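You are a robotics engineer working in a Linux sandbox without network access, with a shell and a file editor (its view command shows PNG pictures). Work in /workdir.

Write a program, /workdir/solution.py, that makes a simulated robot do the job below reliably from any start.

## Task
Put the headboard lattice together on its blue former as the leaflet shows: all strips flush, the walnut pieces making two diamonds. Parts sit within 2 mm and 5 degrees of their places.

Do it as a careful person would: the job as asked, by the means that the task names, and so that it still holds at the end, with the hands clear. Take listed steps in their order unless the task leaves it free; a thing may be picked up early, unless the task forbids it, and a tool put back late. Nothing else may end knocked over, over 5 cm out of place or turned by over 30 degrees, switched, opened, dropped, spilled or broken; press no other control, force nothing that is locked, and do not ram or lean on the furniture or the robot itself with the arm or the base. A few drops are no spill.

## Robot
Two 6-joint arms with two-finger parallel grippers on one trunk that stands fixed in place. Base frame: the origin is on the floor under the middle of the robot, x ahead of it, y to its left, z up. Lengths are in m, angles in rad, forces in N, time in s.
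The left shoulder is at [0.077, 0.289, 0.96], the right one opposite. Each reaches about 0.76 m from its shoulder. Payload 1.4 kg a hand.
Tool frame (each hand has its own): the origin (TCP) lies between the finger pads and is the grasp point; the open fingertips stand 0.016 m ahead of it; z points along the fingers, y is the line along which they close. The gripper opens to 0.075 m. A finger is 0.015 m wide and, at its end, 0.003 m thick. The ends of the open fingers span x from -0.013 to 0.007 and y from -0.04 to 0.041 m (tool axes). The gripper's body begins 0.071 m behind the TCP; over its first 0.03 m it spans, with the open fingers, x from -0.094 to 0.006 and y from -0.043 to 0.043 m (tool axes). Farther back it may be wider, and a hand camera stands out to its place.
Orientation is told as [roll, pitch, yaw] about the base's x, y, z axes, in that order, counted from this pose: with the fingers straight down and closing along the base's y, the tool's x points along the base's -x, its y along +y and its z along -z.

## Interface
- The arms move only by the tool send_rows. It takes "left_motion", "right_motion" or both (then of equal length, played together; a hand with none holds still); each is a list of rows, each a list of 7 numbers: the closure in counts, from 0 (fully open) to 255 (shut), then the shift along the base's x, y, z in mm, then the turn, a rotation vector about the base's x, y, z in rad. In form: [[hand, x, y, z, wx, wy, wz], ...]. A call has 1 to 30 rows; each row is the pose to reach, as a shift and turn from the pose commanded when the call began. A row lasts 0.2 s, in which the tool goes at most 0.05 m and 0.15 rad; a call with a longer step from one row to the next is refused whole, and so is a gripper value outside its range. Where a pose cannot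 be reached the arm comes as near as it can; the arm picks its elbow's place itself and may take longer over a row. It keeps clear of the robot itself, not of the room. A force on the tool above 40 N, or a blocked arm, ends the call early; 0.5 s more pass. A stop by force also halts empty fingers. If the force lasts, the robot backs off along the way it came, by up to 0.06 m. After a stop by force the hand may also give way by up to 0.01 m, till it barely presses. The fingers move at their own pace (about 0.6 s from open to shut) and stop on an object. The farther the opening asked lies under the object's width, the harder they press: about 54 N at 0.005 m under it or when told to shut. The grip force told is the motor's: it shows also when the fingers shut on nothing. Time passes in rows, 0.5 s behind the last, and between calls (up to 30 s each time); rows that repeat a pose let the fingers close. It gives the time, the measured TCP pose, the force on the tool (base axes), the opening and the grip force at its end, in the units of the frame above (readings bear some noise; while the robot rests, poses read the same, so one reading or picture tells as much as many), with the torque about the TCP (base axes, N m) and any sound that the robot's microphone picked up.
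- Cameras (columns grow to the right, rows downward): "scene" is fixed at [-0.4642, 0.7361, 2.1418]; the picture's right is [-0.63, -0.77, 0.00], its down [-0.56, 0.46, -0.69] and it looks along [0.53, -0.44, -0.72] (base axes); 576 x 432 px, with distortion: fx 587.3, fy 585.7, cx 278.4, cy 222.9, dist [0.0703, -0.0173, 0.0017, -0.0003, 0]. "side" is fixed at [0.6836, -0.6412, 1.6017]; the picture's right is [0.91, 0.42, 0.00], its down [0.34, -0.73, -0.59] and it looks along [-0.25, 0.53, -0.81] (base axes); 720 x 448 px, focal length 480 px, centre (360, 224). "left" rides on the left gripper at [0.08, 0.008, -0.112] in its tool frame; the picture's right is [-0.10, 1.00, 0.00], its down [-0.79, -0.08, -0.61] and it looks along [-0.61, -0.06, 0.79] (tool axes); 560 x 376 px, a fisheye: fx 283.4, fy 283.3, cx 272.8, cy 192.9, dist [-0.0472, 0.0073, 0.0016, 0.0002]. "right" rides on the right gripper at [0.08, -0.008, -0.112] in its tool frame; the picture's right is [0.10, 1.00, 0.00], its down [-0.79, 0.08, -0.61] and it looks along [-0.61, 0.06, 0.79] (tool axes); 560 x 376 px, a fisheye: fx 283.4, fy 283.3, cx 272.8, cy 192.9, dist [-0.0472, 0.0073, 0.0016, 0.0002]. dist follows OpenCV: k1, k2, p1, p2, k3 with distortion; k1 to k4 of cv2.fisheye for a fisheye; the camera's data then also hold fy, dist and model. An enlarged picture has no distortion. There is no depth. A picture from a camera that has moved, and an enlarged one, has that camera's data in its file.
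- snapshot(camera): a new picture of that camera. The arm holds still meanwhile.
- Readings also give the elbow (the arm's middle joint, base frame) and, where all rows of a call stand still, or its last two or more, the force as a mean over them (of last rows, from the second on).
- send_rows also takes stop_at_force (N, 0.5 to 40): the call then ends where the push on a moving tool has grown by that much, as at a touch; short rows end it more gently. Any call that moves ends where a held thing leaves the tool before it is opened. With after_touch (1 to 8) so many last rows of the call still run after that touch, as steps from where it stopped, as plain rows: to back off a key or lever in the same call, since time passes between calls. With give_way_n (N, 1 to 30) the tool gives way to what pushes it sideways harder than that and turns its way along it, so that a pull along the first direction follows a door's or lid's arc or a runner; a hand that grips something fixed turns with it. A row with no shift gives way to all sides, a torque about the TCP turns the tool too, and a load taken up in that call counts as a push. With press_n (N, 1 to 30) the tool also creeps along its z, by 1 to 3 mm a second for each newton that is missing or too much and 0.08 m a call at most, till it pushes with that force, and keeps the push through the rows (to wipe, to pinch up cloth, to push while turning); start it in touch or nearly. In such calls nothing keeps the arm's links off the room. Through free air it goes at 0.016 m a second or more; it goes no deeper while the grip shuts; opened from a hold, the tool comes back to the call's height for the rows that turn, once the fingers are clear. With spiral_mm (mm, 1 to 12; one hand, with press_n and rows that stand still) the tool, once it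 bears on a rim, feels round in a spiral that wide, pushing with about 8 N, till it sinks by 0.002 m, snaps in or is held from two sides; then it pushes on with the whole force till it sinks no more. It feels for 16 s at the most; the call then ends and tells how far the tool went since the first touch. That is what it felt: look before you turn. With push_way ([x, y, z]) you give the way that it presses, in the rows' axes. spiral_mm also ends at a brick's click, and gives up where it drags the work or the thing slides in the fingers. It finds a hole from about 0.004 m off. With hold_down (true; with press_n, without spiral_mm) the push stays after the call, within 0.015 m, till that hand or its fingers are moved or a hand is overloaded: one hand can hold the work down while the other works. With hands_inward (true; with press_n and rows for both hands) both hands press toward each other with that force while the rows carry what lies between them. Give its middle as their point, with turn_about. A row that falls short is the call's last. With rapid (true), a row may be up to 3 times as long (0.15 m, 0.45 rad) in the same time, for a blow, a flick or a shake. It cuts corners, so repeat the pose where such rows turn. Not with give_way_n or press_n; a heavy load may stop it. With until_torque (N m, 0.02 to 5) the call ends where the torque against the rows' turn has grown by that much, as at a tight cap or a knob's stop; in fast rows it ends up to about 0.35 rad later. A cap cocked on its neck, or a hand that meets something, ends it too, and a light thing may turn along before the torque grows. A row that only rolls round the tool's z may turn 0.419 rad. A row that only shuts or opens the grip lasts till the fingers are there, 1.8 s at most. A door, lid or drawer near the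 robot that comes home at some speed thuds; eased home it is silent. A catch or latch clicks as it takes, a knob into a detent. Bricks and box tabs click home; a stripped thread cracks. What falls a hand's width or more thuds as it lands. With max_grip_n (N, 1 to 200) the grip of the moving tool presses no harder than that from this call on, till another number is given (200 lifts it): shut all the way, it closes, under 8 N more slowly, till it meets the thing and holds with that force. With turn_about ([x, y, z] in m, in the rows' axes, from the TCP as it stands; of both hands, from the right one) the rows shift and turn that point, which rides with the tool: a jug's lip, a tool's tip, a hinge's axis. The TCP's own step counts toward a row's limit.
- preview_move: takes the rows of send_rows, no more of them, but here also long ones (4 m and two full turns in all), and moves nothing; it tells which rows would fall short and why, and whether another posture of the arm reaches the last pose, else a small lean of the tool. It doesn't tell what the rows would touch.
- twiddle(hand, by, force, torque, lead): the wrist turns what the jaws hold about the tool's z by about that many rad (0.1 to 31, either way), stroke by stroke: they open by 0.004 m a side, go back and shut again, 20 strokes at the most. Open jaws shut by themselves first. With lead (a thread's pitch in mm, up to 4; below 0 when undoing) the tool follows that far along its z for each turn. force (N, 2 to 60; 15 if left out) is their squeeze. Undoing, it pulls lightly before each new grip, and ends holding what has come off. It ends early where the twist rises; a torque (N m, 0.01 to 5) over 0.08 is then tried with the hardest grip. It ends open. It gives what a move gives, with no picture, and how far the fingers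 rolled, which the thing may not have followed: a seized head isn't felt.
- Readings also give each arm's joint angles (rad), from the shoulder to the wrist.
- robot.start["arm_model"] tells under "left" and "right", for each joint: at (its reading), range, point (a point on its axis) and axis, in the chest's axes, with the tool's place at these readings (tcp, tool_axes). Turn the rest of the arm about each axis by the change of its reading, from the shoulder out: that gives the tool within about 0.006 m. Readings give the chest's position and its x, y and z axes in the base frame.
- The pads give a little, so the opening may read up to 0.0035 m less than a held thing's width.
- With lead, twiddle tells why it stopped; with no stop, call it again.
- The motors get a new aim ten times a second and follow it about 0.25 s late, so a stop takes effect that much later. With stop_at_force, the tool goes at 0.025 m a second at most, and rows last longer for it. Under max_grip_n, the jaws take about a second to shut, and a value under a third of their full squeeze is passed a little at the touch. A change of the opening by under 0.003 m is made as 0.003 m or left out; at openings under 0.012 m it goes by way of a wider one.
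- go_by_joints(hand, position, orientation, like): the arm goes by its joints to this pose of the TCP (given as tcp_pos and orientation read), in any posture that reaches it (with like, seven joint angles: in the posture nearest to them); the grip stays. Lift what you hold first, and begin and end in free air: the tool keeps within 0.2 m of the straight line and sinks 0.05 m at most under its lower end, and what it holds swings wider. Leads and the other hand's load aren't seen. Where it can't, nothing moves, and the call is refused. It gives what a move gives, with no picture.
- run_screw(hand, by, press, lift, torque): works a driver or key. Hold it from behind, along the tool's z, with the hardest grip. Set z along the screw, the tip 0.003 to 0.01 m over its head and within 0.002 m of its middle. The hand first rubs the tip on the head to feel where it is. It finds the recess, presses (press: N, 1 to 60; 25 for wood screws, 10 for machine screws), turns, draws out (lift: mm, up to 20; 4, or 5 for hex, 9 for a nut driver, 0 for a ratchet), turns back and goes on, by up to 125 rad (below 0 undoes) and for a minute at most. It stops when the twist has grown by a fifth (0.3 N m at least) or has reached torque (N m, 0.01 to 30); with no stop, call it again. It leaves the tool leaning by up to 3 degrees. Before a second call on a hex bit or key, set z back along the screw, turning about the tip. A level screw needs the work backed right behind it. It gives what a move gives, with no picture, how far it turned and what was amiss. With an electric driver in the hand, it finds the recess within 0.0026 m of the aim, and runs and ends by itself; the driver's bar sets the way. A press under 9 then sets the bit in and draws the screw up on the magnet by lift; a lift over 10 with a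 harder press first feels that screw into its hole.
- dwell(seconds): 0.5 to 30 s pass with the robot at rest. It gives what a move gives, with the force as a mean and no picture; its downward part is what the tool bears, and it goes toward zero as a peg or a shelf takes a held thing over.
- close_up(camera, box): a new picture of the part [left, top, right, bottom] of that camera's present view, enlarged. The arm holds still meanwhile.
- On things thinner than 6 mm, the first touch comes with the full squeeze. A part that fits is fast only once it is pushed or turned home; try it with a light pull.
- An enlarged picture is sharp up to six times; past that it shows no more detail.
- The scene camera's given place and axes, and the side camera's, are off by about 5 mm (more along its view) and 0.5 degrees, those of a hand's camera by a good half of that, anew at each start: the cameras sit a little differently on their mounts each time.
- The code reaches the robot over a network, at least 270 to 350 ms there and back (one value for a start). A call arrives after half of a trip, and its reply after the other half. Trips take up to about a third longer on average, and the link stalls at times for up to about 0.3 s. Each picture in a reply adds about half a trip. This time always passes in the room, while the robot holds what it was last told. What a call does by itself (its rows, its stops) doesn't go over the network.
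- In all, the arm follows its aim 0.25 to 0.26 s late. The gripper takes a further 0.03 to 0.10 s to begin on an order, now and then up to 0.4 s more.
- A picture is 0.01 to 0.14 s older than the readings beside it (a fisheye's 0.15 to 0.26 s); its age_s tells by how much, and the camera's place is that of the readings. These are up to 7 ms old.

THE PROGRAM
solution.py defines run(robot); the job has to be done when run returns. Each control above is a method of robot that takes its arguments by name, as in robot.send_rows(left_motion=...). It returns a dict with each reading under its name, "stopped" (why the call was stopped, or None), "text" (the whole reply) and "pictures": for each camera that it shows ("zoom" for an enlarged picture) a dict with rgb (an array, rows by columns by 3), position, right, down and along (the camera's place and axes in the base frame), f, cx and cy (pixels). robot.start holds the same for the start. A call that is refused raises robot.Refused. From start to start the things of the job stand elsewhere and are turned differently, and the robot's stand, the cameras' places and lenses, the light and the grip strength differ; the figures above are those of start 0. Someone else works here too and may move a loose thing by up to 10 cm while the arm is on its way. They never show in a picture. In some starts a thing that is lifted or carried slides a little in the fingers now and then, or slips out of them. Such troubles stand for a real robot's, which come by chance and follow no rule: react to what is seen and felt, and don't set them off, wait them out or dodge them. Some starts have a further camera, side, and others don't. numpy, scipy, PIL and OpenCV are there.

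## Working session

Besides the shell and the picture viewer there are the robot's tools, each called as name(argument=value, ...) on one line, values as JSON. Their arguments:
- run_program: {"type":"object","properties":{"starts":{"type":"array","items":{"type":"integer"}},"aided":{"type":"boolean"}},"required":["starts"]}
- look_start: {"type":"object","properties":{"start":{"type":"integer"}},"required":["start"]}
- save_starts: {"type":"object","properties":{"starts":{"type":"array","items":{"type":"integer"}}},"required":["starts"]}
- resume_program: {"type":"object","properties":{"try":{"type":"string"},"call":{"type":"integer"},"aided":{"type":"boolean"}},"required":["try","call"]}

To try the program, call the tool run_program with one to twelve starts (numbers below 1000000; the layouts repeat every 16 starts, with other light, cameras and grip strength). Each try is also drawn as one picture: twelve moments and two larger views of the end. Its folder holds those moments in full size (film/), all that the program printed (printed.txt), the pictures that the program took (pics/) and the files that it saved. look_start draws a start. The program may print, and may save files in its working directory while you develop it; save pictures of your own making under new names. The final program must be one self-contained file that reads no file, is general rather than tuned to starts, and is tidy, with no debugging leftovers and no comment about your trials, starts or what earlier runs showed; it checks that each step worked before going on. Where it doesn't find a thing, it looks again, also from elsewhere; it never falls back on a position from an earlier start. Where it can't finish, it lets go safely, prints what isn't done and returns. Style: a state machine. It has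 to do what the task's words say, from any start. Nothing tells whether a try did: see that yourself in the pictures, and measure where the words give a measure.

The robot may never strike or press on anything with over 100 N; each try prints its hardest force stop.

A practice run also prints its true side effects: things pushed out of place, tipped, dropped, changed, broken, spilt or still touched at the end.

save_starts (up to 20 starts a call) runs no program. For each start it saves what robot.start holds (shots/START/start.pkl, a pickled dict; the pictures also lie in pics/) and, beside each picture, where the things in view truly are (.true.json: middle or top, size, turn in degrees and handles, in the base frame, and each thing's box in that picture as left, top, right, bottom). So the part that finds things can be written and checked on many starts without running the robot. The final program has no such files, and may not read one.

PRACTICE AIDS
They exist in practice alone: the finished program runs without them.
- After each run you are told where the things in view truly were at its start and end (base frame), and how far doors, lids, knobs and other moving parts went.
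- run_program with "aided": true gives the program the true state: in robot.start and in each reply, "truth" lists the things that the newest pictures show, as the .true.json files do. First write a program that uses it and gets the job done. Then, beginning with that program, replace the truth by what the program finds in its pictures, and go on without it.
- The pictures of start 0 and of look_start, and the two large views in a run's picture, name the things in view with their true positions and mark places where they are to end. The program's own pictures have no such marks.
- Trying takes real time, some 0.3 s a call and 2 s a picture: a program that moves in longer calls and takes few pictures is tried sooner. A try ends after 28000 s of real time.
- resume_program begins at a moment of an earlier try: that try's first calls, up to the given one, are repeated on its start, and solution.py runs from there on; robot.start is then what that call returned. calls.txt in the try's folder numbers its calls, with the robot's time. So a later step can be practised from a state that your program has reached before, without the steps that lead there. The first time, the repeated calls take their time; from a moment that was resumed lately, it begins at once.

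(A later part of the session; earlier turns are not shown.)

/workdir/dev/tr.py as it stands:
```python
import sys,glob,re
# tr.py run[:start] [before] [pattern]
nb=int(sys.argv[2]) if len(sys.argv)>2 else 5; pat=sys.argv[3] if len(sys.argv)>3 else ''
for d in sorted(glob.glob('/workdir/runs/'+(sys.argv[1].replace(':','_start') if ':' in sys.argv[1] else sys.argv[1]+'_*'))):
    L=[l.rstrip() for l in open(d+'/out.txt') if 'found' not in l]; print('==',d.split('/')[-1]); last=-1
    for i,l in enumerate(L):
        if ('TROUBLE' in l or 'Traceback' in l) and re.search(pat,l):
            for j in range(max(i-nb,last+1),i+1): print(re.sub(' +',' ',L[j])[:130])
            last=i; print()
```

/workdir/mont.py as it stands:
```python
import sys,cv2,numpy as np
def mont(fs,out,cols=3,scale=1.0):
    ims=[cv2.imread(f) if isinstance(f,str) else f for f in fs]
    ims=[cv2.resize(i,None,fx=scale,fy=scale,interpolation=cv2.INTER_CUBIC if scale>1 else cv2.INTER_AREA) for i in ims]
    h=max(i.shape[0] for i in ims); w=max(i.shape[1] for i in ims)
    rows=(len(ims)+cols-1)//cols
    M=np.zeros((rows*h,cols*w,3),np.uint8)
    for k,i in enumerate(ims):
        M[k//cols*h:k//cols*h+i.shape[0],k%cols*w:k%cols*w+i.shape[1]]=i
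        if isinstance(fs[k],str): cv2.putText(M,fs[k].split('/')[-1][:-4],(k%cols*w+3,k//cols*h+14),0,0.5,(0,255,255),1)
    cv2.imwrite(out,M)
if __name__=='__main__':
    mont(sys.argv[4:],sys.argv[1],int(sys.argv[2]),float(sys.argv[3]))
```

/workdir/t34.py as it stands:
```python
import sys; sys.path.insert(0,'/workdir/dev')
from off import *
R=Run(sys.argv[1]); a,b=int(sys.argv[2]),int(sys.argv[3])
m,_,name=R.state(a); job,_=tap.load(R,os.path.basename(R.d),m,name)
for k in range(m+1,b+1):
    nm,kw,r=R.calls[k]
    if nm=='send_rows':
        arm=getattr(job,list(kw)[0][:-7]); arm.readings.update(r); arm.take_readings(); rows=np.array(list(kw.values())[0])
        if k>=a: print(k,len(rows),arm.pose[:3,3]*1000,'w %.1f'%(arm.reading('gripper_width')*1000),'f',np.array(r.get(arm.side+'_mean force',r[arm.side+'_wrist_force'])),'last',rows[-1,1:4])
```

```bash
cd /workdir && sed -n 1,75p src/b_shapes.py; cat > t44.py <<'EOF'
import sys,glob,re,numpy as np
# walnut seatings: per attempt list of play lines
def attempts(pat):
    for d in sorted(glob.glob('/workdir/runs/'+pat)):
        L=[l.rstrip() for l in open(d+'/out.txt')]
        cur=None
        for l in L:
            m=re.match(r'#(\d+) SEAT (\w+) t\d+ walnut piece at (.*)',l)
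            if m: cur=dict(run=d.split('/')[-1],n=int(m[1]),arm=m[2],place=m[3],P=[],F=[]); continue
            if cur is None: continue
            m=re.match(r'#(\d+) +play +x *(\S+) A *(\S+) +(\S+) B *(\S+) +(\S+) r *(\S+) +f +(\S+) +(\S+) +(\S+)',l)
            if m: cur['P'].append([float(v) for v in m.groups()[1:7]]); cur['F'].append([float(v) for v in m.groups()[7:]])
            elif 'TROUBLE' in l or ' CHECK' in l:
                cur['ok']='TROUBLE' not in l; cur['P']=np.array(cur['P']); cur['F']=np.array(cur['F']); yield cur; cur=None
if __name__=='__main__':
    for a in attempts(sys.argv[1]):
        P=a['P']
        if len(P)<4: print(a['run'],a['n'],'short'); continue
        fin=P[-1]
        print(a['run'][-2:],'%3d'%a['n'],a['arm'][0],'%-14s'%a['place'],'ok ' if a['ok'] else 'BAD',len(P),' cor x%5.1f ya%5.1f yb%5.1f za%5.1f zb%5.1f'%tuple(P[2][[0,1,3,2,4]]),' sw x%5.1f ya%5.1f yb%5.1f za%5.1f zb%5.1f'%tuple(P[3][[0,1,3,2,4]]),' fin x%5.1f ya%5.1f yb%5.1f z%5.1f'%(fin[0],fin[1],fin[3],(fin[2]+fin[4])/2))
EOF
python t44.py '042_*'
```

```text
# ---------------------------------------------------------------- shapes (sizes in mm)

OTHER, BLUE, COMB, PALE, WALNUT, GREEN, HAND = range(7)
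PITCH, NOTCH, HEIGHT = 70, 10.5, 20


class Shape:
    """Convex solids for casting rays at, and points along the edges for fitting."""

    def __init__(self):
        self.faces, self.stuff, self.corners = [], [], np.zeros((0, 3))
        self.points, self.ways = np.zeros((0, 3)), np.zeros((0, 3))

    def solid(self, corners, stuff):
        corners = np.array(corners, float) * MM
        faces = np.unique(ConvexHull(corners).equations.round(7), axis=0)
        self.faces.append(np.resize(faces, (8, 4)))
        self.stuff.append(stuff)
        self.corners = np.vstack([self.corners, corners])

    def box(self, xs, ys, zs, stuff):
        self.solid(list(itertools.product(xs, ys, zs)), stuff)

    def outline(self, polygon, axis, low, high):
        """Adds the edges of a polygon drawn out along an axis; returns its corners."""
        a, b = (np.insert(np.array(polygon, float), axis, end, 1) for end in (low, high))
        for i in range(len(a)):
            for start, end in ((a[i - 1], a[i]), (b[i - 1], b[i]), (a[i], b[i])):
                length = np.linalg.norm(end - start)
                count = max(1, round((length - 2) / (1.3 if length < 7 else 2 if length < 30 else 3.2)))
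                along = 1 + (length - 2) * (np.arange(count) + 0.5) / count
                way = (end - start) / length
                self.points = np.vstack([self.points, (start + along[:, None] * way) * MM])
                self.ways = np.vstack([self.ways, np.tile(way, (count, 1))])
        return np.vstack([a, b])


def teeth(length, notches, width):
    """From where to where the wood stands between evenly spaced notches."""
    middles = (np.arange(notches) - (notches - 1) / 2) * PITCH
    ends = np.r_[-length / 2, np.c_[middles - width / 2, middles + width / 2].ravel(), length / 2]
    return ends.reshape(-1, 2)


def toothed(spans, root, tip, back):
    """The polygon of a comb-like profile."""
    zigzag = [p for a, b in spans for p in ((a, root), (a, tip), (b, tip), (b, root))]
    return [(spans[-1][1], back), (spans[0][0], back)] + zigzag[1:-1]


def strip_shape(length, notches, side):
    shape, spans, top = Shape(), teeth(length, notches, NOTCH), side * HEIGHT / 2
    shape.box((-length / 2, length / 2), (-5, 5), (-top, 0), PALE)
    for span in spans:
        shape.box(span, (-5, 5), (0, top), PALE)
    shape.outline(toothed(spans, 0, top, -top), 1, -5, 5)
    return shape


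def diagonal_shape(length=84, width=8):
    shape, a, b = Shape(), length / 2, width / 2
    polygon = [(a, 0), (a - b, b), (b - a, b), (-a, 0), (b - a, -b), (a - b, -b)]
    shape.solid(shape.outline(polygon, 2, -HEIGHT / 2, HEIGHT / 2), WALNUT)
    return shape


def former_shape():
    """The origin is the middle of the plate's top; the combs lie at both ends of y."""
    shape, spans = Shape(), teeth(187.6, 3, 10.8)
    shape.solid(shape.outline([(-95, -180), (95, -180), (95, 180), (-95, 180)], 2, -24, 0), BLUE)
    for end in (1, -1):
        tip, root, back = end * 150.2, end * 165.5, end * 180
        shape.box((spans[0][0], spans[-1][1]), (root, back), (0, 9), COMB)
        for span in spans:
49 274 r x -35, y -105  ok  5  cor x  2.2 ya -0.6 yb -2.6 za 12.9 zb 18.6  sw x -0.2 ya  0.3 yb  1.5 za  2.6 zb  4.6  fin x -1.2 ya  0.2 yb  0.9 z -1.1
49 296 r x -35, y -35   ok  5  cor x  1.9 ya -1.8 yb -3.6 za 10.4 zb 16.0  sw x  1.1 ya -2.2 yb -1.4 za  2.7 zb  3.6  fin x  0.4 ya -1.6 yb -1.3 z -0.6
49 321 r x -35, y 105   ok  5  cor x  0.6 ya  1.1 yb -0.8 za 12.1 zb 18.7  sw x  0.5 ya  0.3 yb  0.6 za  4.9 zb  6.7  fin x  0.1 ya  1.2 yb  1.7 z -0.0
49 361 l x -35, y 35    BAD 6  cor x -4.2 ya -0.0 yb -1.9 za 12.3 zb 19.6  sw x -2.8 ya -1.2 yb -1.0 za 16.0 zb 18.5  fin x  0.9 ya  0.4 yb  0.6 z 30.1
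49 373 l x -35, y 35    BAD 6  cor x -2.9 ya -0.7 yb -3.2 za 12.8 zb 19.8  sw x -1.9 ya -2.4 yb -3.4 za 16.8 zb 18.5  fin x  2.4 ya -3.6 yb -4.6 z 30.2
49 385 l x -35, y 35    ok  5  cor x  3.2 ya  0.2 yb -2.1 za 14.2 zb 19.6  sw x  0.5 ya  0.5 yb  0.5 za  0.5 zb  1.8  fin x  1.1 ya  0.3 yb  0.4 z -0.1
49 432 r x 35, y -105   ok  5  cor x  1.8 ya -0.8 yb -2.6 za 12.3 zb 18.5  sw x  1.2 ya -1.5 yb -1.0 za  3.2 zb  3.8  fin x  0.8 ya -1.0 yb -0.8 z -0.3
49 456 r x 35, y 35     ok  5  cor x -0.6 ya -1.9 yb -3.7 za  9.3 zb 16.5  sw x -1.0 ya -1.5 yb -1.7 za  4.5 zb  5.7  fin x -1.5 ya -0.6 yb -0.7 z -0.4
49 495 l x 35, y -35    ok  5  cor x -4.0 ya -0.2 yb -1.7 za 12.5 zb 19.9  sw x -0.7 ya -1.6 yb -0.8 za  1.9 zb  2.4  fin x -1.3 ya -0.5 yb  0.0 z -0.1
50 253 r x -35, y -105  ok  5  cor x  1.9 ya  0.0 yb -1.7 za 12.5 zb 17.7  sw x -0.4 ya  0.4 yb  0.9 za  3.8 zb  5.1  fin x -1.7 ya  0.5 yb  1.4 z -0.7
50 278 r x -35, y -35   ok  5  cor x  1.5 ya -0.9 yb -2.6 za 11.8 zb 17.7  sw x  0.3 ya -0.8 yb -0.2 za  5.3 zb  6.1  fin x  0.4 ya -0.5 yb -0.2 z -0.5
50 299 r x -35, y 35    ok  5  cor x  2.1 ya  0.1 yb -1.9 za 13.6 zb 18.2  sw x -0.6 ya  0.2 yb  0.8 za  2.4 zb  4.1  fin x -1.7 ya  0.6 yb  0.9 z -0.9
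50 323 r x -35, y 105   ok  5  cor x  1.7 ya -1.4 yb -3.2 za 10.1 zb 16.0  sw x  0.7 ya -1.8 yb -1.3 za  3.8 zb  4.6  fin x  0.3 ya -1.3 yb -1.1 z -0.9
50 348 r x 35, y -105   ok  5  cor x  1.5 ya -0.9 yb -3.0 za 12.3 zb 18.2  sw x  1.0 ya -0.5 yb  0.2 za  3.5 zb  3.9  fin x  0.7 ya -0.9 yb -0.3 z -0.9
50 370 r x 35, y -35    ok  5  cor x  2.5 ya  1.8 yb -0.3 za 13.2 zb 17.7  sw x  0.3 ya  1.1 yb  1.7 za  2.1 zb  2.6  fin x -0.5 ya  1.2 yb  1.6 z -0.2
50 406 r x 35, y 35     ok  5  cor x  1.9 ya -1.3 yb -3.2 za 12.3 zb 17.8  sw x  1.2 ya -1.2 yb -0.7 za  6.2 zb  7.2  fin x  0.6 ya -1.1 yb -0.9 z -0.7
50 442 l x 35, y 105    ok  5  cor x -0.1 ya  1.3 yb -1.8 za 11.4 zb 17.4  sw x  0.5 ya  0.3 yb -0.4 za  6.7 zb  7.7  fin x -0.4 ya  1.3 yb  0.7 z  3.3
52 326 r x -35, y -105  ok  5  cor x  0.9 ya -1.9 yb -4.1 za 13.9 zb 19.2  sw x -0.0 ya -0.6 yb -0.3 za  5.8 zb  6.3  fin x -1.8 ya -0.8 yb -0.5 z -0.6
52 351 r x -35, y -35   ok  5  cor x  1.4 ya -0.8 yb -2.2 za 10.8 zb 16.7  sw x  0.8 ya -0.6 yb  0.1 za  5.2 zb  6.3  fin x  0.5 ya -0.9 yb -0.2 z -0.5
52 374 r x -35, y 35    ok  5  cor x  1.6 ya -1.0 yb -4.0 za 13.5 zb 19.2  sw x -0.1 ya  0.5 yb  0.6 za  2.0 zb  3.5  fin x -1.1 ya  0.1 yb  0.0 z -0.5
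52 396 r x -35, y 105   ok  5  cor x  0.4 ya -0.7 yb -2.5 za 11.3 zb 17.3  sw x -0.3 ya -1.3 yb -0.9 za  3.3 zb  4.3  fin x -0.5 ya -1.1 yb -1.2 z -0.7
52 419 r x 35, y -105   ok  5  cor x  3.7 ya -0.6 yb -1.6 za 11.8 zb 16.7  sw x  1.8 ya -0.6 yb -0.1 za  2.8 zb  3.3  fin x  1.0 ya -0.8 yb -0.2 z -0.3
52 444 r x 35, y -35    ok  5  cor x -0.5 ya -1.7 yb -4.4 za 13.1 zb 19.4  sw x -1.3 ya -0.9 yb -0.9 za  4.9 zb  5.9  fin x -2.1 ya -1.2 yb -1.3 z  0.3
52 468 r x 35, y 35     ok  5  cor x  2.3 ya -1.5 yb -2.8 za 10.7 zb 16.5  sw x  1.6 ya -1.1 yb -0.4 za  3.2 zb  4.1  fin x  1.1 ya -0.4 yb  0.2 z  0.1
52 509 l x 35, y 105    ok  5  cor x -3.3 ya -1.3 yb -2.8 za 13.1 zb 20.2  sw x -1.0 ya  0.1 yb  1.1 za  4.1 zb  5.4  fin x -1.5 ya -0.2 yb  0.9 z -0.6
53 269 r x -35, y -105  ok  5  cor x  1.5 ya -0.7 yb -3.0 za 12.3 zb 18.4  sw x  0.6 ya -0.2 yb  0.3 za  2.5 zb  3.9  fin x -0.3 ya -0.3 yb -0.2 z  0.1
53 292 r x -35, y -35   ok  5  cor x  2.3 ya -0.8 yb -2.5 za 12.4 zb 17.4  sw x  0.2 ya -0.2 yb  0.3 za  5.4 zb  6.3  fin x -0.4 ya  0.4 yb  0.8 z  0.1
53 318 r x -35, y 35    ok  5  cor x  0.8 ya -2.0 yb -3.9 za 12.4 zb 18.3  sw x -0.8 ya -1.5 yb -1.2 za 11.4 zb 13.1  fin x -2.2 ya -0.9 yb -0.9 z -2.1
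53 343 r x -35, y 105   ok  5  cor x  0.7 ya -0.4 yb -2.3 za 10.2 zb 16.8  sw x  1.2 ya -1.2 yb -1.2 za  2.2 zb  3.4  fin x  0.2 ya -0.6 yb -0.3 z  0.0
53 368 r x 35, y -105   ok  5  cor x  2.5 ya -1.4 yb -3.5 za 10.6 zb 16.3  sw x  1.4 ya -0.8 yb -0.0 za  2.9 zb  3.8  fin x -0.1 ya  0.1 yb  0.6 z -0.6
53 392 r x 35, y -35    ok  5  cor x -0.6 ya -2.0 yb -4.1 za 12.7 zb 19.6  sw x -0.8 ya -0.6 yb -0.2 za  4.5 zb  6.0  fin x -1.5 ya -0.7 yb -0.6 z -0.5
53 423 r x 35, y 35     ok  5  cor x -0.3 ya  0.3 yb -1.8 za 13.1 zb 19.4  sw x  0.8 ya -1.4 yb -0.5 za  4.0 zb  5.1  fin x -0.3 ya -0.4 yb -0.0 z -0.7
53 475 l x 35, y 105    ok  5  cor x -1.2 ya  0.1 yb -2.5 za 14.3 zb 20.1  sw x  0.7 ya -0.4 yb -0.3 za  1.7 zb  1.7  fin x -2.1 ya  0.4 yb  0.4 z -0.3
54 306 r x -35, y -105  ok  5  cor x  2.2 ya -1.5 yb -3.7 za 13.7 zb 19.3  sw x  1.3 ya -0.6 yb  0.0 za  6.1 zb  7.6  fin x -0.2 ya -0.7 yb -0.5 z  0.8
54 331 r x -35, y -35   ok  5  cor x  2.2 ya  0.3 yb -1.0 za 11.5 zb 16.4  sw x  1.3 ya -1.9 yb -1.0 za  2.8 zb  3.2  fin x  0.9 ya  0.0 yb  0.8 z -0.2
54 353 r x -35, y 105   BAD 6  cor x -2.1 ya -2.0 yb -3.9 za 13.3 zb 20.2  sw x -2.0 ya -2.5 yb -2.1 za 16.6 zb 18.9  fin x -1.4 ya -1.8 yb -1.3 z 28.1
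54 365 r x -35, y 105   ok  5  cor x  1.3 ya  1.1 yb -1.6 za 13.4 zb 19.8  sw x  1.7 ya -0.9 yb -1.8 za  4.5 zb  5.8  fin x  1.0 ya  0.1 yb -0.4 z  0.9
54 411 l x -35, y 35    ok  5  cor x -1.1 ya -0.5 yb -2.2 za 12.5 zb 18.7  sw x -1.4 ya -0.3 yb  0.5 za  6.9 zb  7.9  fin x -2.0 ya -0.4 yb  0.5 z  0.9
54 433 r x 35, y -105   ok  5  cor x  2.1 ya -1.8 yb -3.4 za 10.9 zb 16.2  sw x  1.5 ya -1.4 yb -0.9 za  3.8 zb  4.1  fin x  1.2 ya -1.4 yb -0.9 z -0.3
54 455 r x 35, y 35     ok  5  cor x -0.9 ya  0.0 yb -3.0 za 10.6 zb 17.0  sw x -0.9 ya -1.1 yb -1.7 za  4.4 zb  5.3  fin x -2.1 ya  0.4 yb -0.6 z -0.6
54 497 l x 35, y -35    ok  5  cor x  0.8 ya -0.6 yb -2.7 za 11.6 zb 17.6  sw x  0.5 ya -0.8 yb -0.7 za  4.9 zb  5.6  fin x  0.2 ya -0.7 yb -0.7 z  0.2
54 540 l x 35, y 105    ok  5  cor x  1.2 ya -0.8 yb -2.7 za 10.8 zb 16.5  sw x  0.0 ya -0.6 yb  0.2 za  5.0 zb  5.7  fin x -0.8 ya  0.4 yb  0.9 z -0.3
55 268 r x -35, y -105  ok  8  cor x  0.9 ya -2.8 yb -5.8 za 12.9 zb 19.6  sw x -1.6 ya -2.2 yb -2.9 za 15.7 zb 18.4  fin x  0.6 ya -1.1 yb -1.9 z  0.3
55 294 r x -35, y -35   ok  5  cor x  2.0 ya  1.1 yb -1.3 za 13.3 zb 17.8  sw x  2.4 ya -0.4 yb -0.3 za  2.6 zb  2.1  fin x  1.0 ya  0.2 yb  0.3 z  0.7
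55 318 r x -35, y 105   ok  5  cor x -1.8 ya  2.5 yb  0.4 za 13.5 zb 19.8  sw x  0.3 ya  1.6 yb  1.6 za  2.7 zb  3.7  fin x -1.0 ya  1.6 yb  1.6 z -0.2
55 360 l x -35, y 35    ok  5  cor x -1.3 ya  0.3 yb -1.1 za 11.1 zb 17.3  sw x -1.0 ya -0.1 yb  0.8 za  4.5 zb  5.5  fin x -1.9 ya  0.4 yb  0.9 z -0.5
55 382 r x 35, y -105   ok  5  cor x -3.2 ya  0.2 yb -2.4 za 13.5 zb 19.8  sw x  0.6 ya  0.2 yb  0.5 za  0.2 zb -0.2  fin x -0.6 ya  1.5 yb  1.6 z -0.0
55 406 r x 35, y 35     ok  5  cor x -0.6 ya  0.5 yb -1.3 za 10.8 zb 16.4  sw x -1.3 ya  0.3 yb  1.2 za  6.5 zb  7.7  fin x -2.3 ya  1.6 yb  2.3 z -0.5
55 449 l x 35, y 105    ok  5  cor x -2.6 ya -0.3 yb -2.0 za 12.5 zb 19.3  sw x -0.7 ya -0.2 yb  0.7 za  3.2 zb  4.4  fin x -1.2 ya -0.2 yb  0.4 z -0.8
55 491 l x 35, y -35    ok  5  cor x -1.4 ya -0.7 yb -2.3 za 12.7 zb 19.3  sw x  0.3 ya -0.4 yb  0.0 za  3.8 zb  5.0  fin x  0.0 ya -0.7 yb -0.5 z  0.8
56 269 r x -35, y -105  ok  5  cor x  0.6 ya -2.2 yb -4.5 za 13.4 zb 19.8  sw x  0.2 ya  0.7 yb  1.0 za  2.4 zb  4.0  fin x -0.2 ya -0.2 yb -0.2 z -0.2
56 292 r x -35, y -35   ok  5  cor x  1.3 ya -0.6 yb -2.4 za 13.2 zb 18.8  sw x  1.1 ya -1.4 yb -1.1 za  1.6 zb  1.8  fin x  0.4 ya -1.4 yb -0.9 z -0.2
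56 316 r x -35, y 105   ok  5  cor x -3.5 ya -0.9 yb -2.3 za 12.4 zb 19.4  sw x -1.0 ya -0.1 yb  0.7 za  3.3 zb  4.5  fin x -2.0 ya  0.3 yb  1.0 z -0.6
56 340 r x -35, y 35    ok  5  cor x  4.0 ya  0.1 yb -2.2 za 13.3 zb 17.9  sw x  2.0 ya  0.6 yb  0.7 za  9.1 zb 10.4  fin x  0.5 ya  0.6 yb  0.4 z  0.4
56 368 r x 35, y -105   ok  5  cor x -3.9 ya -0.5 yb -2.9 za 12.6 zb 20.0  sw x  0.6 ya -1.1 yb -1.1 za  3.0 zb  3.8  fin x -0.8 ya  0.2 yb -0.1 z  0.2
56 390 r x 35, y -35    ok  5  cor x  1.0 ya -0.1 yb -2.5 za 11.3 zb 16.4  sw x  0.4 ya  0.6 yb  0.3 za  9.3 zb 10.1  fin x -1.4 ya  0.6 yb  0.3 z  1.6
56 415 r x 35, y 35     ok  5  cor x -1.7 ya -1.6 yb -3.9 za 10.8 zb 17.5  sw x -1.4 ya -1.8 yb -1.8 za  3.0 zb  4.2  fin x -2.7 ya -1.3 yb -1.3 z -0.2
56 507 l x 35, y 105    ok  5  cor x  0.9 ya -1.0 yb -3.2 za 10.8 zb 17.1  sw x  0.0 ya -0.7 yb -0.2 za  3.4 zb  4.4  fin x -0.3 ya -0.6 yb -0.1 z -0.1
57 292 r x -35, y -105  ok  5  cor x  0.4 ya -1.2 yb -3.0 za 12.4 zb 17.9  sw x -1.0 ya -1.2 yb -0.3 za  5.5 zb  7.2  fin x -2.5 ya -0.8 yb -0.6 z -1.4
57 318 r x -35, y -35   ok  5  cor x  2.7 ya -1.7 yb -3.3 za 12.7 zb 18.2  sw x  1.1 ya -0.9 yb -0.2 za  3.8 zb  4.2  fin x  0.2 ya -1.1 yb -0.6 z -0.5
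57 339 r x -35, y 35    ok  5  cor x  2.0 ya -0.9 yb -2.7 za 13.1 zb 18.0  sw x -0.4 ya -0.4 yb -0.0 za  3.4 zb  5.9  fin x -0.9 ya -0.6 yb -0.5 z -0.3
57 363 r x -35, y 105   ok  5  cor x  1.5 ya -2.0 yb -3.8 za  9.8 zb 16.0  sw x  0.8 ya -2.0 yb -1.5 za  4.3 zb  5.4  fin x  0.5 ya -1.6 yb -1.2 z -0.7
57 385 r x 35, y -105   ok  5  cor x -0.2 ya -1.1 yb -2.6 za 10.8 zb 17.1  sw x -1.0 ya -1.0 yb -0.8 za  6.1 zb  7.1  fin x -1.2 ya -1.3 yb -1.0 z -0.6
57 412 r x 35, y -35    ok  5  cor x -1.6 ya -1.5 yb -2.4 za 12.1 zb 17.9  sw x -3.5 ya -1.3 yb  0.0 za  4.2 zb  5.8  fin x -3.6 ya -1.2 yb -0.0 z -0.8
57 479 r x 35, y 35     ok  5  cor x  1.3 ya -0.1 yb -2.1 za 10.5 zb 17.0  sw x  0.4 ya  0.3 yb  0.7 za  3.9 zb  5.4  fin x  0.2 ya  0.3 yb  0.7 z -0.2
57 517 l x 35, y 105    ok  5  cor x -0.5 ya -0.7 yb -2.7 za 13.6 zb 20.1  sw x  1.0 ya -0.3 yb  0.6 za  5.1 zb  5.3  fin x  0.0 ya  0.3 yb  0.9 z -0.0
58 268 r x -35, y -105  ok  5  cor x  2.5 ya -1.1 yb -4.2 za 14.1 zb 19.5  sw x  1.3 ya -0.7 yb -0.9 za  2.6 zb  3.9  fin x -0.9 ya  0.5 yb  0.2 z  0.2
58 293 r x -35, y -35   ok  5  cor x  3.6 ya -0.8 yb -2.1 za  9.9 zb 15.9  sw x  2.5 ya -1.3 yb -0.8 za  1.9 zb  3.0  fin x  1.8 ya -1.1 yb -0.5 z -0.2
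58 316 r x -35, y 35    ok  5  cor x  2.0 ya -0.9 yb -3.5 za 13.8 zb 19.4  sw x  1.0 ya  0.5 yb  0.8 za  3.1 zb  4.1  fin x -0.3 ya -0.1 yb -0.3 z  0.3
58 351 r x -35, y 105   ok  5  cor x  0.5 ya -0.9 yb -2.4 za 11.8 zb 18.1  sw x  0.7 ya -1.5 yb -1.3 za  2.3 zb  2.5  fin x  0.4 ya -1.7 yb -1.5 z -0.6
58 376 r x 35, y -105   ok  5  cor x  3.7 ya -0.6 yb -3.2 za 11.0 zb 16.6  sw x  2.4 ya -0.5 yb -0.5 za  2.3 zb  2.2  fin x  1.5 ya -0.4 yb -0.6 z -0.4
58 399 r x 35, y -35    ok  5  cor x  1.8 ya -1.3 yb -3.8 za 12.9 zb 18.5  sw x -0.1 ya -0.4 yb -0.4 za  3.1 zb  5.0  fin x -1.5 ya  0.2 yb -0.0 z -0.2
58 421 r x 35, y 35     ok  5  cor x  1.8 ya -0.5 yb -1.8 za 10.3 zb 16.1  sw x  1.6 ya -1.2 yb -0.7 za  2.1 zb  2.5  fin x  0.8 ya -0.8 yb -0.7 z -0.4
58 463 l x 35, y 105    ok  5  cor x  0.5 ya  0.7 yb -1.7 za 10.1 zb 16.0  sw x -0.1 ya  1.0 yb  1.2 za  3.6 zb  4.4  fin x -0.7 ya  1.3 yb  1.4 z -0.5
59 311 r x -35, y -105  ok  5  cor x -0.8 ya -1.8 yb -3.8 za 12.9 zb 19.8  sw x -1.2 ya  0.3 yb  0.8 za  3.7 zb  5.7  fin x -2.0 ya  0.2 yb  0.4 z -0.8
59 336 r x -35, y -35   BAD 6  cor x -4.1 ya -1.7 yb -4.1 za 12.5 zb 19.5  sw x -3.8 ya -2.2 yb -2.4 za 15.9 zb 17.6  fin x -2.0 ya -0.7 yb -1.5 z 30.7
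59 348 r x -35, y -35   BAD 6  cor x -1.6 ya -1.2 yb -3.3 za 12.8 zb 19.4  sw x -1.9 ya -2.2 yb -2.5 za 16.2 zb 17.8  fin x  0.9 ya -2.1 yb -2.8 z 31.8
59 360 r x -35, y -35   BAD 4  cor x 17.2 ya -5.5 yb -7.3 za 18.6 zb 20.1  sw x 13.5 ya -6.9 yb -8.5 za 34.5 zb 35.4  fin x 13.5 ya -6.9 yb -8.5 z 35.0
59 403 r x -35, y -35   ok  5  cor x  5.1 ya -1.2 yb -3.2 za 13.3 zb 18.6  sw x  1.1 ya -1.1 yb -1.3 za  0.4 zb  2.0  fin x  0.8 ya  0.2 yb -0.2 z  0.0
59 444 r x -35, y 35    ok  5  cor x -0.4 ya -1.0 yb -3.6 za 12.9 zb 19.7  sw x -1.3 ya  0.3 yb  0.3 za  3.9 zb  5.6  fin x -1.9 ya -0.2 yb -0.4 z -0.8
59 467 r x -35, y 105   BAD 6  cor x -7.1 ya  0.3 yb -1.9 za 12.5 zb 20.3  sw x -3.9 ya -0.9 yb -1.2 za 15.8 zb 18.4  fin x -2.1 ya -0.5 yb -0.8 z 31.2
59 479 r x -35, y 105   BAD 6  cor x -2.6 ya -2.1 yb -4.1 za 12.3 zb 19.4  sw x -2.1 ya -2.7 yb -2.8 za 16.3 zb 18.0  fin x  0.9 ya -2.1 yb -2.2 z 31.7
59 491 r x -35, y 105   ok  5  cor x  3.8 ya -0.7 yb -2.9 za 14.5 zb 20.4  sw x  0.6 ya -0.4 yb -0.6 za  0.3 zb  2.4  fin x  0.8 ya  0.6 yb  0.3 z  0.5
59 537 r x 35, y -105   ok  5  cor x -3.2 ya -2.3 yb -4.3 za 12.7 zb 19.3  sw x  1.9 ya -0.4 yb  0.4 za  0.4 zb -0.3  fin x  0.5 ya -0.1 yb  0.4 z -0.2
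59 564 r x 35, y -35    ok  9  cor x  0.1 ya -2.0 yb -4.4 za 13.3 zb 19.4  sw x -2.9 ya -2.3 yb -2.3 za 15.7 zb 18.0  fin x -1.3 ya  0.9 yb  0.2 z -1.1
59 592 r x 35, y 35     ok  5  cor x  2.5 ya -0.9 yb -3.4 za 11.5 zb 17.1  sw x  1.8 ya -0.6 yb -0.3 za  4.4 zb  4.5  fin x  0.1 ya  0.2 yb -0.2 z -0.2
59 650 l x 35, y 105    ok  5  cor x  2.1 ya -0.1 yb -2.3 za 12.1 zb 18.1  sw x  1.2 ya  0.4 yb  0.4 za  4.3 zb  4.5  fin x  0.1 ya  0.9 yb  0.8 z -0.2
60 284 r x -35, y -105  ok  5  cor x  2.5 ya -1.1 yb -2.9 za 13.9 zb 19.1  sw x  0.4 ya -0.7 yb -0.5 za  6.8 zb  8.6  fin x -0.7 ya -0.7 yb -0.9 z  0.3
60 307 r x -35, y -35   ok  5  cor x  1.6 ya -0.4 yb -2.8 za 10.1 zb 15.8  sw x  1.6 ya -1.2 yb -1.5 za  3.1 zb  3.5  fin x  1.2 ya  0.1 yb -0.2 z -0.3
60 331 r x -35, y 105   ok  5  cor x -0.8 ya -1.3 yb -3.3 za 12.5 zb 19.2  sw x -0.9 ya -0.5 yb -0.4 za  6.5 zb  8.3  fin x -1.3 ya  0.0 yb -0.0 z -0.4
60 359 l x -35, y 35    ok  8  cor x -4.8 ya -0.7 yb -2.7 za 12.8 zb 20.3  sw x -5.1 ya -1.7 yb -1.8 za 16.1 zb 18.6  fin x -1.9 ya  1.4 yb  1.2 z  0.5
60 388 r x 35, y -105   ok  5  cor x -1.7 ya -0.3 yb -2.4 za 12.1 zb 18.4  sw x -0.7 ya -0.9 yb -0.8 za  5.3 zb  6.6  fin x -1.4 ya  0.1 yb  0.4 z -0.5
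60 412 r x 35, y 35     ok  5  cor x -0.9 ya -0.6 yb -2.9 za 13.0 zb 19.6  sw x  4.6 ya -1.6 yb -1.4 za  1.4 zb  0.3  fin x  2.1 ya -1.0 yb -0.9 z  0.1
60 453 l x 35, y 105    ok  7  cor x  1.4 ya  2.2 yb -0.2 za 14.1 zb 19.3  sw x  2.3 ya  0.5 yb  0.5 za 15.0 zb 14.5  fin x -1.7 ya  2.0 yb  1.8 z  1.9
60 499 l x 35, y -35    BAD 6  cor x -3.5 ya  0.1 yb -1.8 za 12.4 zb 19.8  sw x -2.8 ya -1.3 yb -0.7 za 16.2 zb 18.2  fin x  0.9 ya -0.5 yb  0.4 z 29.2
60 511 l x 35, y -35    BAD 6  cor x -2.0 ya -1.0 yb -3.4 za 13.1 zb 19.6  sw x -3.1 ya -3.5 yb -4.2 za 15.9 zb 18.4  fin x -0.4 ya -4.0 yb -5.2 z 29.5
60 523 l x 35, y -35    ok  5  cor x  3.0 ya  0.4 yb -2.1 za 14.2 zb 20.0  sw x  1.1 ya  0.2 yb  0.4 za  0.6 zb  2.3  fin x  1.5 ya -0.1 yb -0.1 z  0.2
61 295 r x -35, y -105  ok  5  cor x  1.5 ya -2.1 yb -4.2 za 12.8 zb 18.7  sw x -0.1 ya -1.1 yb -0.7 za  5.0 zb  6.4  fin x -0.6 ya -0.9 yb -0.6 z -0.8
61 317 r x -35, y -35   ok  4  cor x  3.2 ya -0.6 yb -2.5 za 10.0 zb 15.0  sw x  1.1 ya  0.1 yb  0.6 za -0.7 zb -1.2  fin x  1.1 ya  0.1 yb  0.6 z -0.9
61 341 r x -35, y 35    ok  5  cor x  3.1 ya -1.0 yb -2.5 za 13.3 zb 18.2  sw x  1.8 ya -1.1 yb -0.6 za  6.5 zb  7.3  fin x  0.6 ya -0.8 yb -0.3 z -0.1
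61 367 r x -35, y 105   ok  5  cor x  1.1 ya -0.2 yb -2.5 za 10.7 zb 16.8  sw x  0.6 ya -1.0 yb -1.0 za  5.3 zb  7.0  fin x  0.2 ya -1.1 yb -1.2 z -0.3
61 390 r x 35, y -105   ok  5  cor x  1.1 ya -1.9 yb -4.1 za 11.2 zb 16.3  sw x  0.1 ya -2.0 yb -1.7 za  6.2 zb  7.0  fin x -0.4 ya -1.4 yb -1.3 z -0.4
61 414 r x 35, y 35     ok  5  cor x -0.9 ya -2.1 yb -4.7 za  9.9 zb 16.3  sw x -1.4 ya -1.4 yb -1.3 za  4.4 zb  5.9  fin x -1.8 ya -0.9 yb -1.0 z -0.7
61 517 r x 35, y -35    ok  5  cor x  3.3 ya -1.6 yb -3.6 za 11.7 zb 17.3  sw x  1.7 ya -1.4 yb -1.1 za  2.6 zb  3.3  fin x -0.0 ya -0.9 yb -0.6 z -0.7
61 591 l x 35, y 105    ok  5  cor x -0.0 ya -0.1 yb -1.8 za 12.3 zb 19.0  sw x -0.0 ya  0.7 yb  1.2 za  4.4 zb  5.3  fin x -0.3 ya  0.5 yb  1.1 z -0.1
```

```bash
cd /workdir && python dev/tr.py 042:54 8 "left the tool" | cut -c1-170; grep -v found runs/042_start49/out.txt | sed -n '/^#5[0-9][0-9] /,$p' | sed 's/  */ /g' | cut -c1-150 | tail -75
```

```text
== 042_start54
#202 place short strip at x 0, y -70 [-0.3 -0.7] q 0.88 0.88
#202 CHOOSE 0.0s short strip [507 269 745 y-1 up1.0] along -35 dir [ 0.1 0. -1. ]
#202 PICK left t482
#204 part q 0.88 1.9 -2.3 1.0 | -0.1 0.6 0.6
#207 part q 0.95 0.3 0.0 -0.3 | 0.0 0.3 0.1
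#209 took w 9.0 1.0 0.0 -1.2 | 0.0 0.1 0.0
#211 SEAT left t497 short strip at x 0, y 140
#212 STOP stopped in row 8 (left hand): the held thing left the tool; the commanded pose is now the measured one
#212 TROUBLE in seat : the left arm was stopped: stopped in row 8 (left hand): the held thing left the tool; the commanded pose is

#500 play x-13.6 A -0.3 20.8 B -1.8 21.1 r -0.1 f 2.8 0.0 2.7
#501 play x-16.4 A -0.1 13.0 B -1.5 21.1 r -3.2 f -3.1 -0.5 2.4
#502 play x -4.0 A -0.2 12.5 B -1.7 19.9 r -3.4 f -3.2 -0.2 2.8
#503 play x -0.7 A -1.6 1.9 B -0.8 2.4 r -1.2 f 2.8 -0.0 0.2
#504 play x -1.3 A -0.5 0.0 B 0.0 -0.1 r -0.7 f 0.3 -0.2 2.5
#507 CHECK left t1208
#509 place walnut piece at x 35, y -35 [-0.4 0.3] q 0.84 0.83
#510 CHOOSE 4.1s walnut piece [501 -367 738 y-1 up0.0] along 26 dir [ 0.3 1. -0. ]
#510 PICK right t1221
#512 part q 0.71 -0.0 0.5 0.4 | 0.5 1.9 -0.4 
#515 part q 0.79 -0.1 3.0 0.5 | 0.1 0.1 -0.5 
#519 TROUBLE in pick : the walnut piece is not in the fingers
#519 RECOVER right t1236
#521 SURVEY right t1240
#525 NUDGE right t1250
#527 part q 0.73 0.3 4.0 -1.9 | -0.0 0.0 -0.0 
#546 SURVEY right t1298
#552 NUDGE right t1312
#554 part q 0.85 1.5 1.6 -1.7 | -0.2 -0.5 4.1 
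#573 SURVEY right t1360
#585 CHOOSE 5.3s walnut piece [594 -362 740 y1 up-0.0] along 26 dir [ 0.4 0.9 -0. ]
#585 PICK right t1390
#587 part q 0.68 0.2 2.8 1.1 | 0.9 -0.4 0.1 
#589 part q 0.90 10.4 4.2 0.7 | 0.6 -0.2 6.8 
#589 TROUBLE in pick : the walnut piece lies otherwise than it seemed
#589 RECOVER right t1404
#590 CHOOSE 4.2s walnut piece [605 -360 733 y1 up-0.0] along -9 dir [ 0.5 0.9 -0. ]
#590 PICK right t1406
#592 part q 0.89 -0.5 -0.3 -1.9 | 0.3 -0.1 0.3 
#595 part q 0.71 -4.9 0.4 0.3 | 0.1 0.1 -4.7 
#599 TROUBLE in pick : the walnut piece is not in the fingers
#599 RECOVER right t1425
#601 SURVEY right t1428
#607 NUDGE right t1443
#609 part q 0.91 -3.5 1.4 -0.4 | -0.3 0.3 4.9 
#630 SURVEY right t1496
#632 CHOOSE 4.4s walnut piece [601 -374 744 y-0 up0.0] along 26 dir [ 0.6 0.8 -0. ]
#632 PICK right t1501
#634 part q 0.45 3.9 4.9 11.4 | -1.0 -0.8 5.4 
#637 part q 0.73 2.4 2.0 -0.1 | -1.4 1.2 -0.9 
#641 TROUBLE in pick : the walnut piece is not in the fingers
#641 RECOVER right t1522
#643 SURVEY right t1525
#649 NUDGE right t1540
#651 part q 0.78 -4.9 -1.2 0.3 | 0.3 -0.3 4.4 
#671 SURVEY right t1592
#673 CHOOSE 4.1s walnut piece [613 -369 740 y-0 up0.0] along 26 dir [ 0.6 0.8 -0. ]
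#673 PICK right t1596
#675 part q 0.46 4.7 5.6 8.2 | -1.4 0.3 3.8 
#678 part q 0.72 -4.6 -3.7 1.5 | -0.7 -0.3 2.2 
#682 TROUBLE in pick : the walnut piece is not in the fingers
```

```bash
cd /workdir && cat dev/show.py | head -40; ls runs/042_start49/pics | tail -32 | tr '\n' ' '; python t34.py 042:49 526 547 | cut -c1-160
```

```text
import sys; sys.path.insert(0,'/workdir/dev'); sys.path.insert(0,'/workdir')
import pickle,glob,numpy as np,cv2
from mont import mont
def stream(f):
    out=[]
    try:
        with open(f,'rb') as h:
            while True: out.append(pickle.load(h))
    except (EOFError,FileNotFoundError,pickle.UnpicklingError): return out
def rundir(r): return r if '/' in r else glob.glob('/workdir/runs/%s*'%r.replace(':','_start'))[0] if ':' not in r else '/workdir/runs/'+r.replace(':','_start')
def picfiles(d):
    calls=stream(d+'/calls.pkl'); ns=[c[2].get('n',i) for i,c in enumerate(calls) if c[0] in('snapshot','close_up')]
    fs=sorted([f for f in glob.glob(d+'/pics/*.png')],key=lambda f:int(f.split('/')[-1].split('_')[0]))
    fs=[f for f in fs if not f.split('/')[-1].startswith('000')]
    return dict(zip(ns,fs[-len(ns):] if len(fs)>len(ns) else fs))
def overlay(d,n,k=1,crop=None,marks=True,fits=None,pf=None):
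    pf=pf or picfiles(d); n=min(pf,key=lambda m:abs(m-n)); im=cv2.imread(pf[n]); x0=y0=0
    if crop: x0,y0,x1,y1=crop; im=im[y0:y1,x0:x1]
    im=cv2.resize(im,None,fx=k,fy=k,interpolation=cv2.INTER_CUBIC)
    if marks:
      for f in fits or stream(d+'/fits.pkl'):
        if f['n']==n and f['q']>=marks-1:
            for uv,g in zip(f['uv'],f['good']):
                p=(uv-(x0,y0)+.5)*k-.5; cv2.circle(im,(int(p[0]*16),int(p[1]*16)),int(7*max(k,1.5)),(0,255,0) if g>0.5 else (0,0,255),-1,cv2.LINE_AA,4)
    cv2.putText(im,'#%d'%n,(3,14),0,0.5,(0,255,255),1); return im
if __name__=='__main__':
    # show.py run:start cols scale marks(0 none, 1+minq) crop|- n...
    d=rundir(sys.argv[1]); crop=None if sys.argv[5]=='-' else [int(v) for v in sys.argv[5].split(',')]
    fits=stream(d+'/fits.pkl'); pf=picfiles(d)
    mont([overlay(d,int(n),float(sys.argv[3]),crop,float(sys.argv[4]),fits,pf) for n in sys.argv[6:]],'/workdir/v/a.png',int(sys.argv[2]),1.0)
650_zoom.json 650_zoom.png 653_zoom.json 653_zoom.png 661_right.json 661_right.png 663_right.json 663_right.png 665_right.json 665_right.png 667_zoom.json 667_zoom.png 691_right.json 691_right.png 693_zoom.json 693_zoom.png 696_zoom.json 696_zoom.png 704_right.json 704_right.png 706_right.json 706_right.png 709_right.json 709_right.png 711_zoom.json 711_zoom.png 733_right.json 733_right.png 735_zoom.json 735_zoom.png 738_zoom.json 738_zoom.png 526 10 [ 430.5 -362.4  782.9] w 75.2 f [0.  0.  0.5] last [  45.7  -58.6 -152.2]
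528 2 [ 430.6 -362.1  781.4] w 0.0 f [-0.9  0.1  0.5] last [0. 0. 0.]
529 6 [ 430.4 -363.4  755.7] w 0.0 f [-0.5 -0.1  0.6] last [  0.5  -1.4 -26.6]
530 12 [ 427.8 -362.2  731.7] w 0.0 f [-0.2  0.1  0.3] last [ -4.3   0.6 -25.8]
531 3 [ 427.3 -360.4  729.9] w 0.0 f [-2.  -0.6  1.8] last [-0.2  2.8 -0. ]
532 3 [ 427.2 -359.9  730. ] w 0.0 f [0.7 0.3 0.9] last [-0.2  2.8 -0. ]
533 3 [ 427.5 -359.   730.2] w 0.0 f [-0.2 -1.2  0.3] last [-0.2  2.8 -0. ]
534 3 [ 427.5 -357.8  730.1] w 0.0 f [ 1.2 -2.7  2.6] last [-0.2  2.8 -0. ]
535 3 [ 427.6 -357.2  730.1] w 0.0 f [ 1.6 -1.5  2. ] last [-0.2  2.8 -0. ]
536 3 [ 427.7 -356.2  730.2] w 0.0 f [ 0.9 -2.9 -0.3] last [-0.2  2.8 -0. ]
537 3 [ 427.8 -356.   730.2] w 0.0 f [ 1.1 -3.1  1. ] last [-0.2  2.8 -0. ]
538 8 [ 428.1 -355.9  729.9] w 0.0 f [-4.3 -3.2  1.3] last [14.   0.3 -0.5]
539 8 [ 429.  -356.2  729.6] w 0.0 f [-4.2 -3.4  2.2] last [14.   0.3 -0.5]
540 8 [ 429.8 -356.2  729.2] w 0.0 f [-6.1 -3.4  4. ] last [14.   0.3 -0.5]
541 8 [ 432.5 -356.4  728.9] w 0.0 f [-6.9 -3.4  3.5] last [14.   0.3 -0.5]
542 8 [ 437.1 -355.9  729. ] w 0.0 f [-8.4 -2.8  4.5] last [14.   0.3 -0.5]
543 8 [ 444.9 -355.5  729. ] w 0.0 f [-8.6 -4.2  5.6] last [14.   0.3 -0.5]
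544 8 [ 495.1 -354.3  729.1] w 0.0 f [-5.3 -2.1  3.5] last [14.   0.3 -0.5]
545 12 [ 495.5 -353.9  735.8] w 0.0 f [ 1.1  0.  -0.2] last [-26.8  -9.1  15.5]
546 6 [ 492.2 -352.9  768.6] w 0.0 f [-0.1  0.4 -1. ] last [-0.2  0.  35.2]
547 21 [ 503.4 -276.3  935.4] w 12.8 f [1.3 0.9 0.4] last [  5.4  77.8 161.4]
```

```bash
cd /workdir && python dev/show.py 042:49 4 0.7 0 - 512 515 523 527 548 554 575 587 589 592 595 603 609 632 634 637
```

```text
(no output)
```

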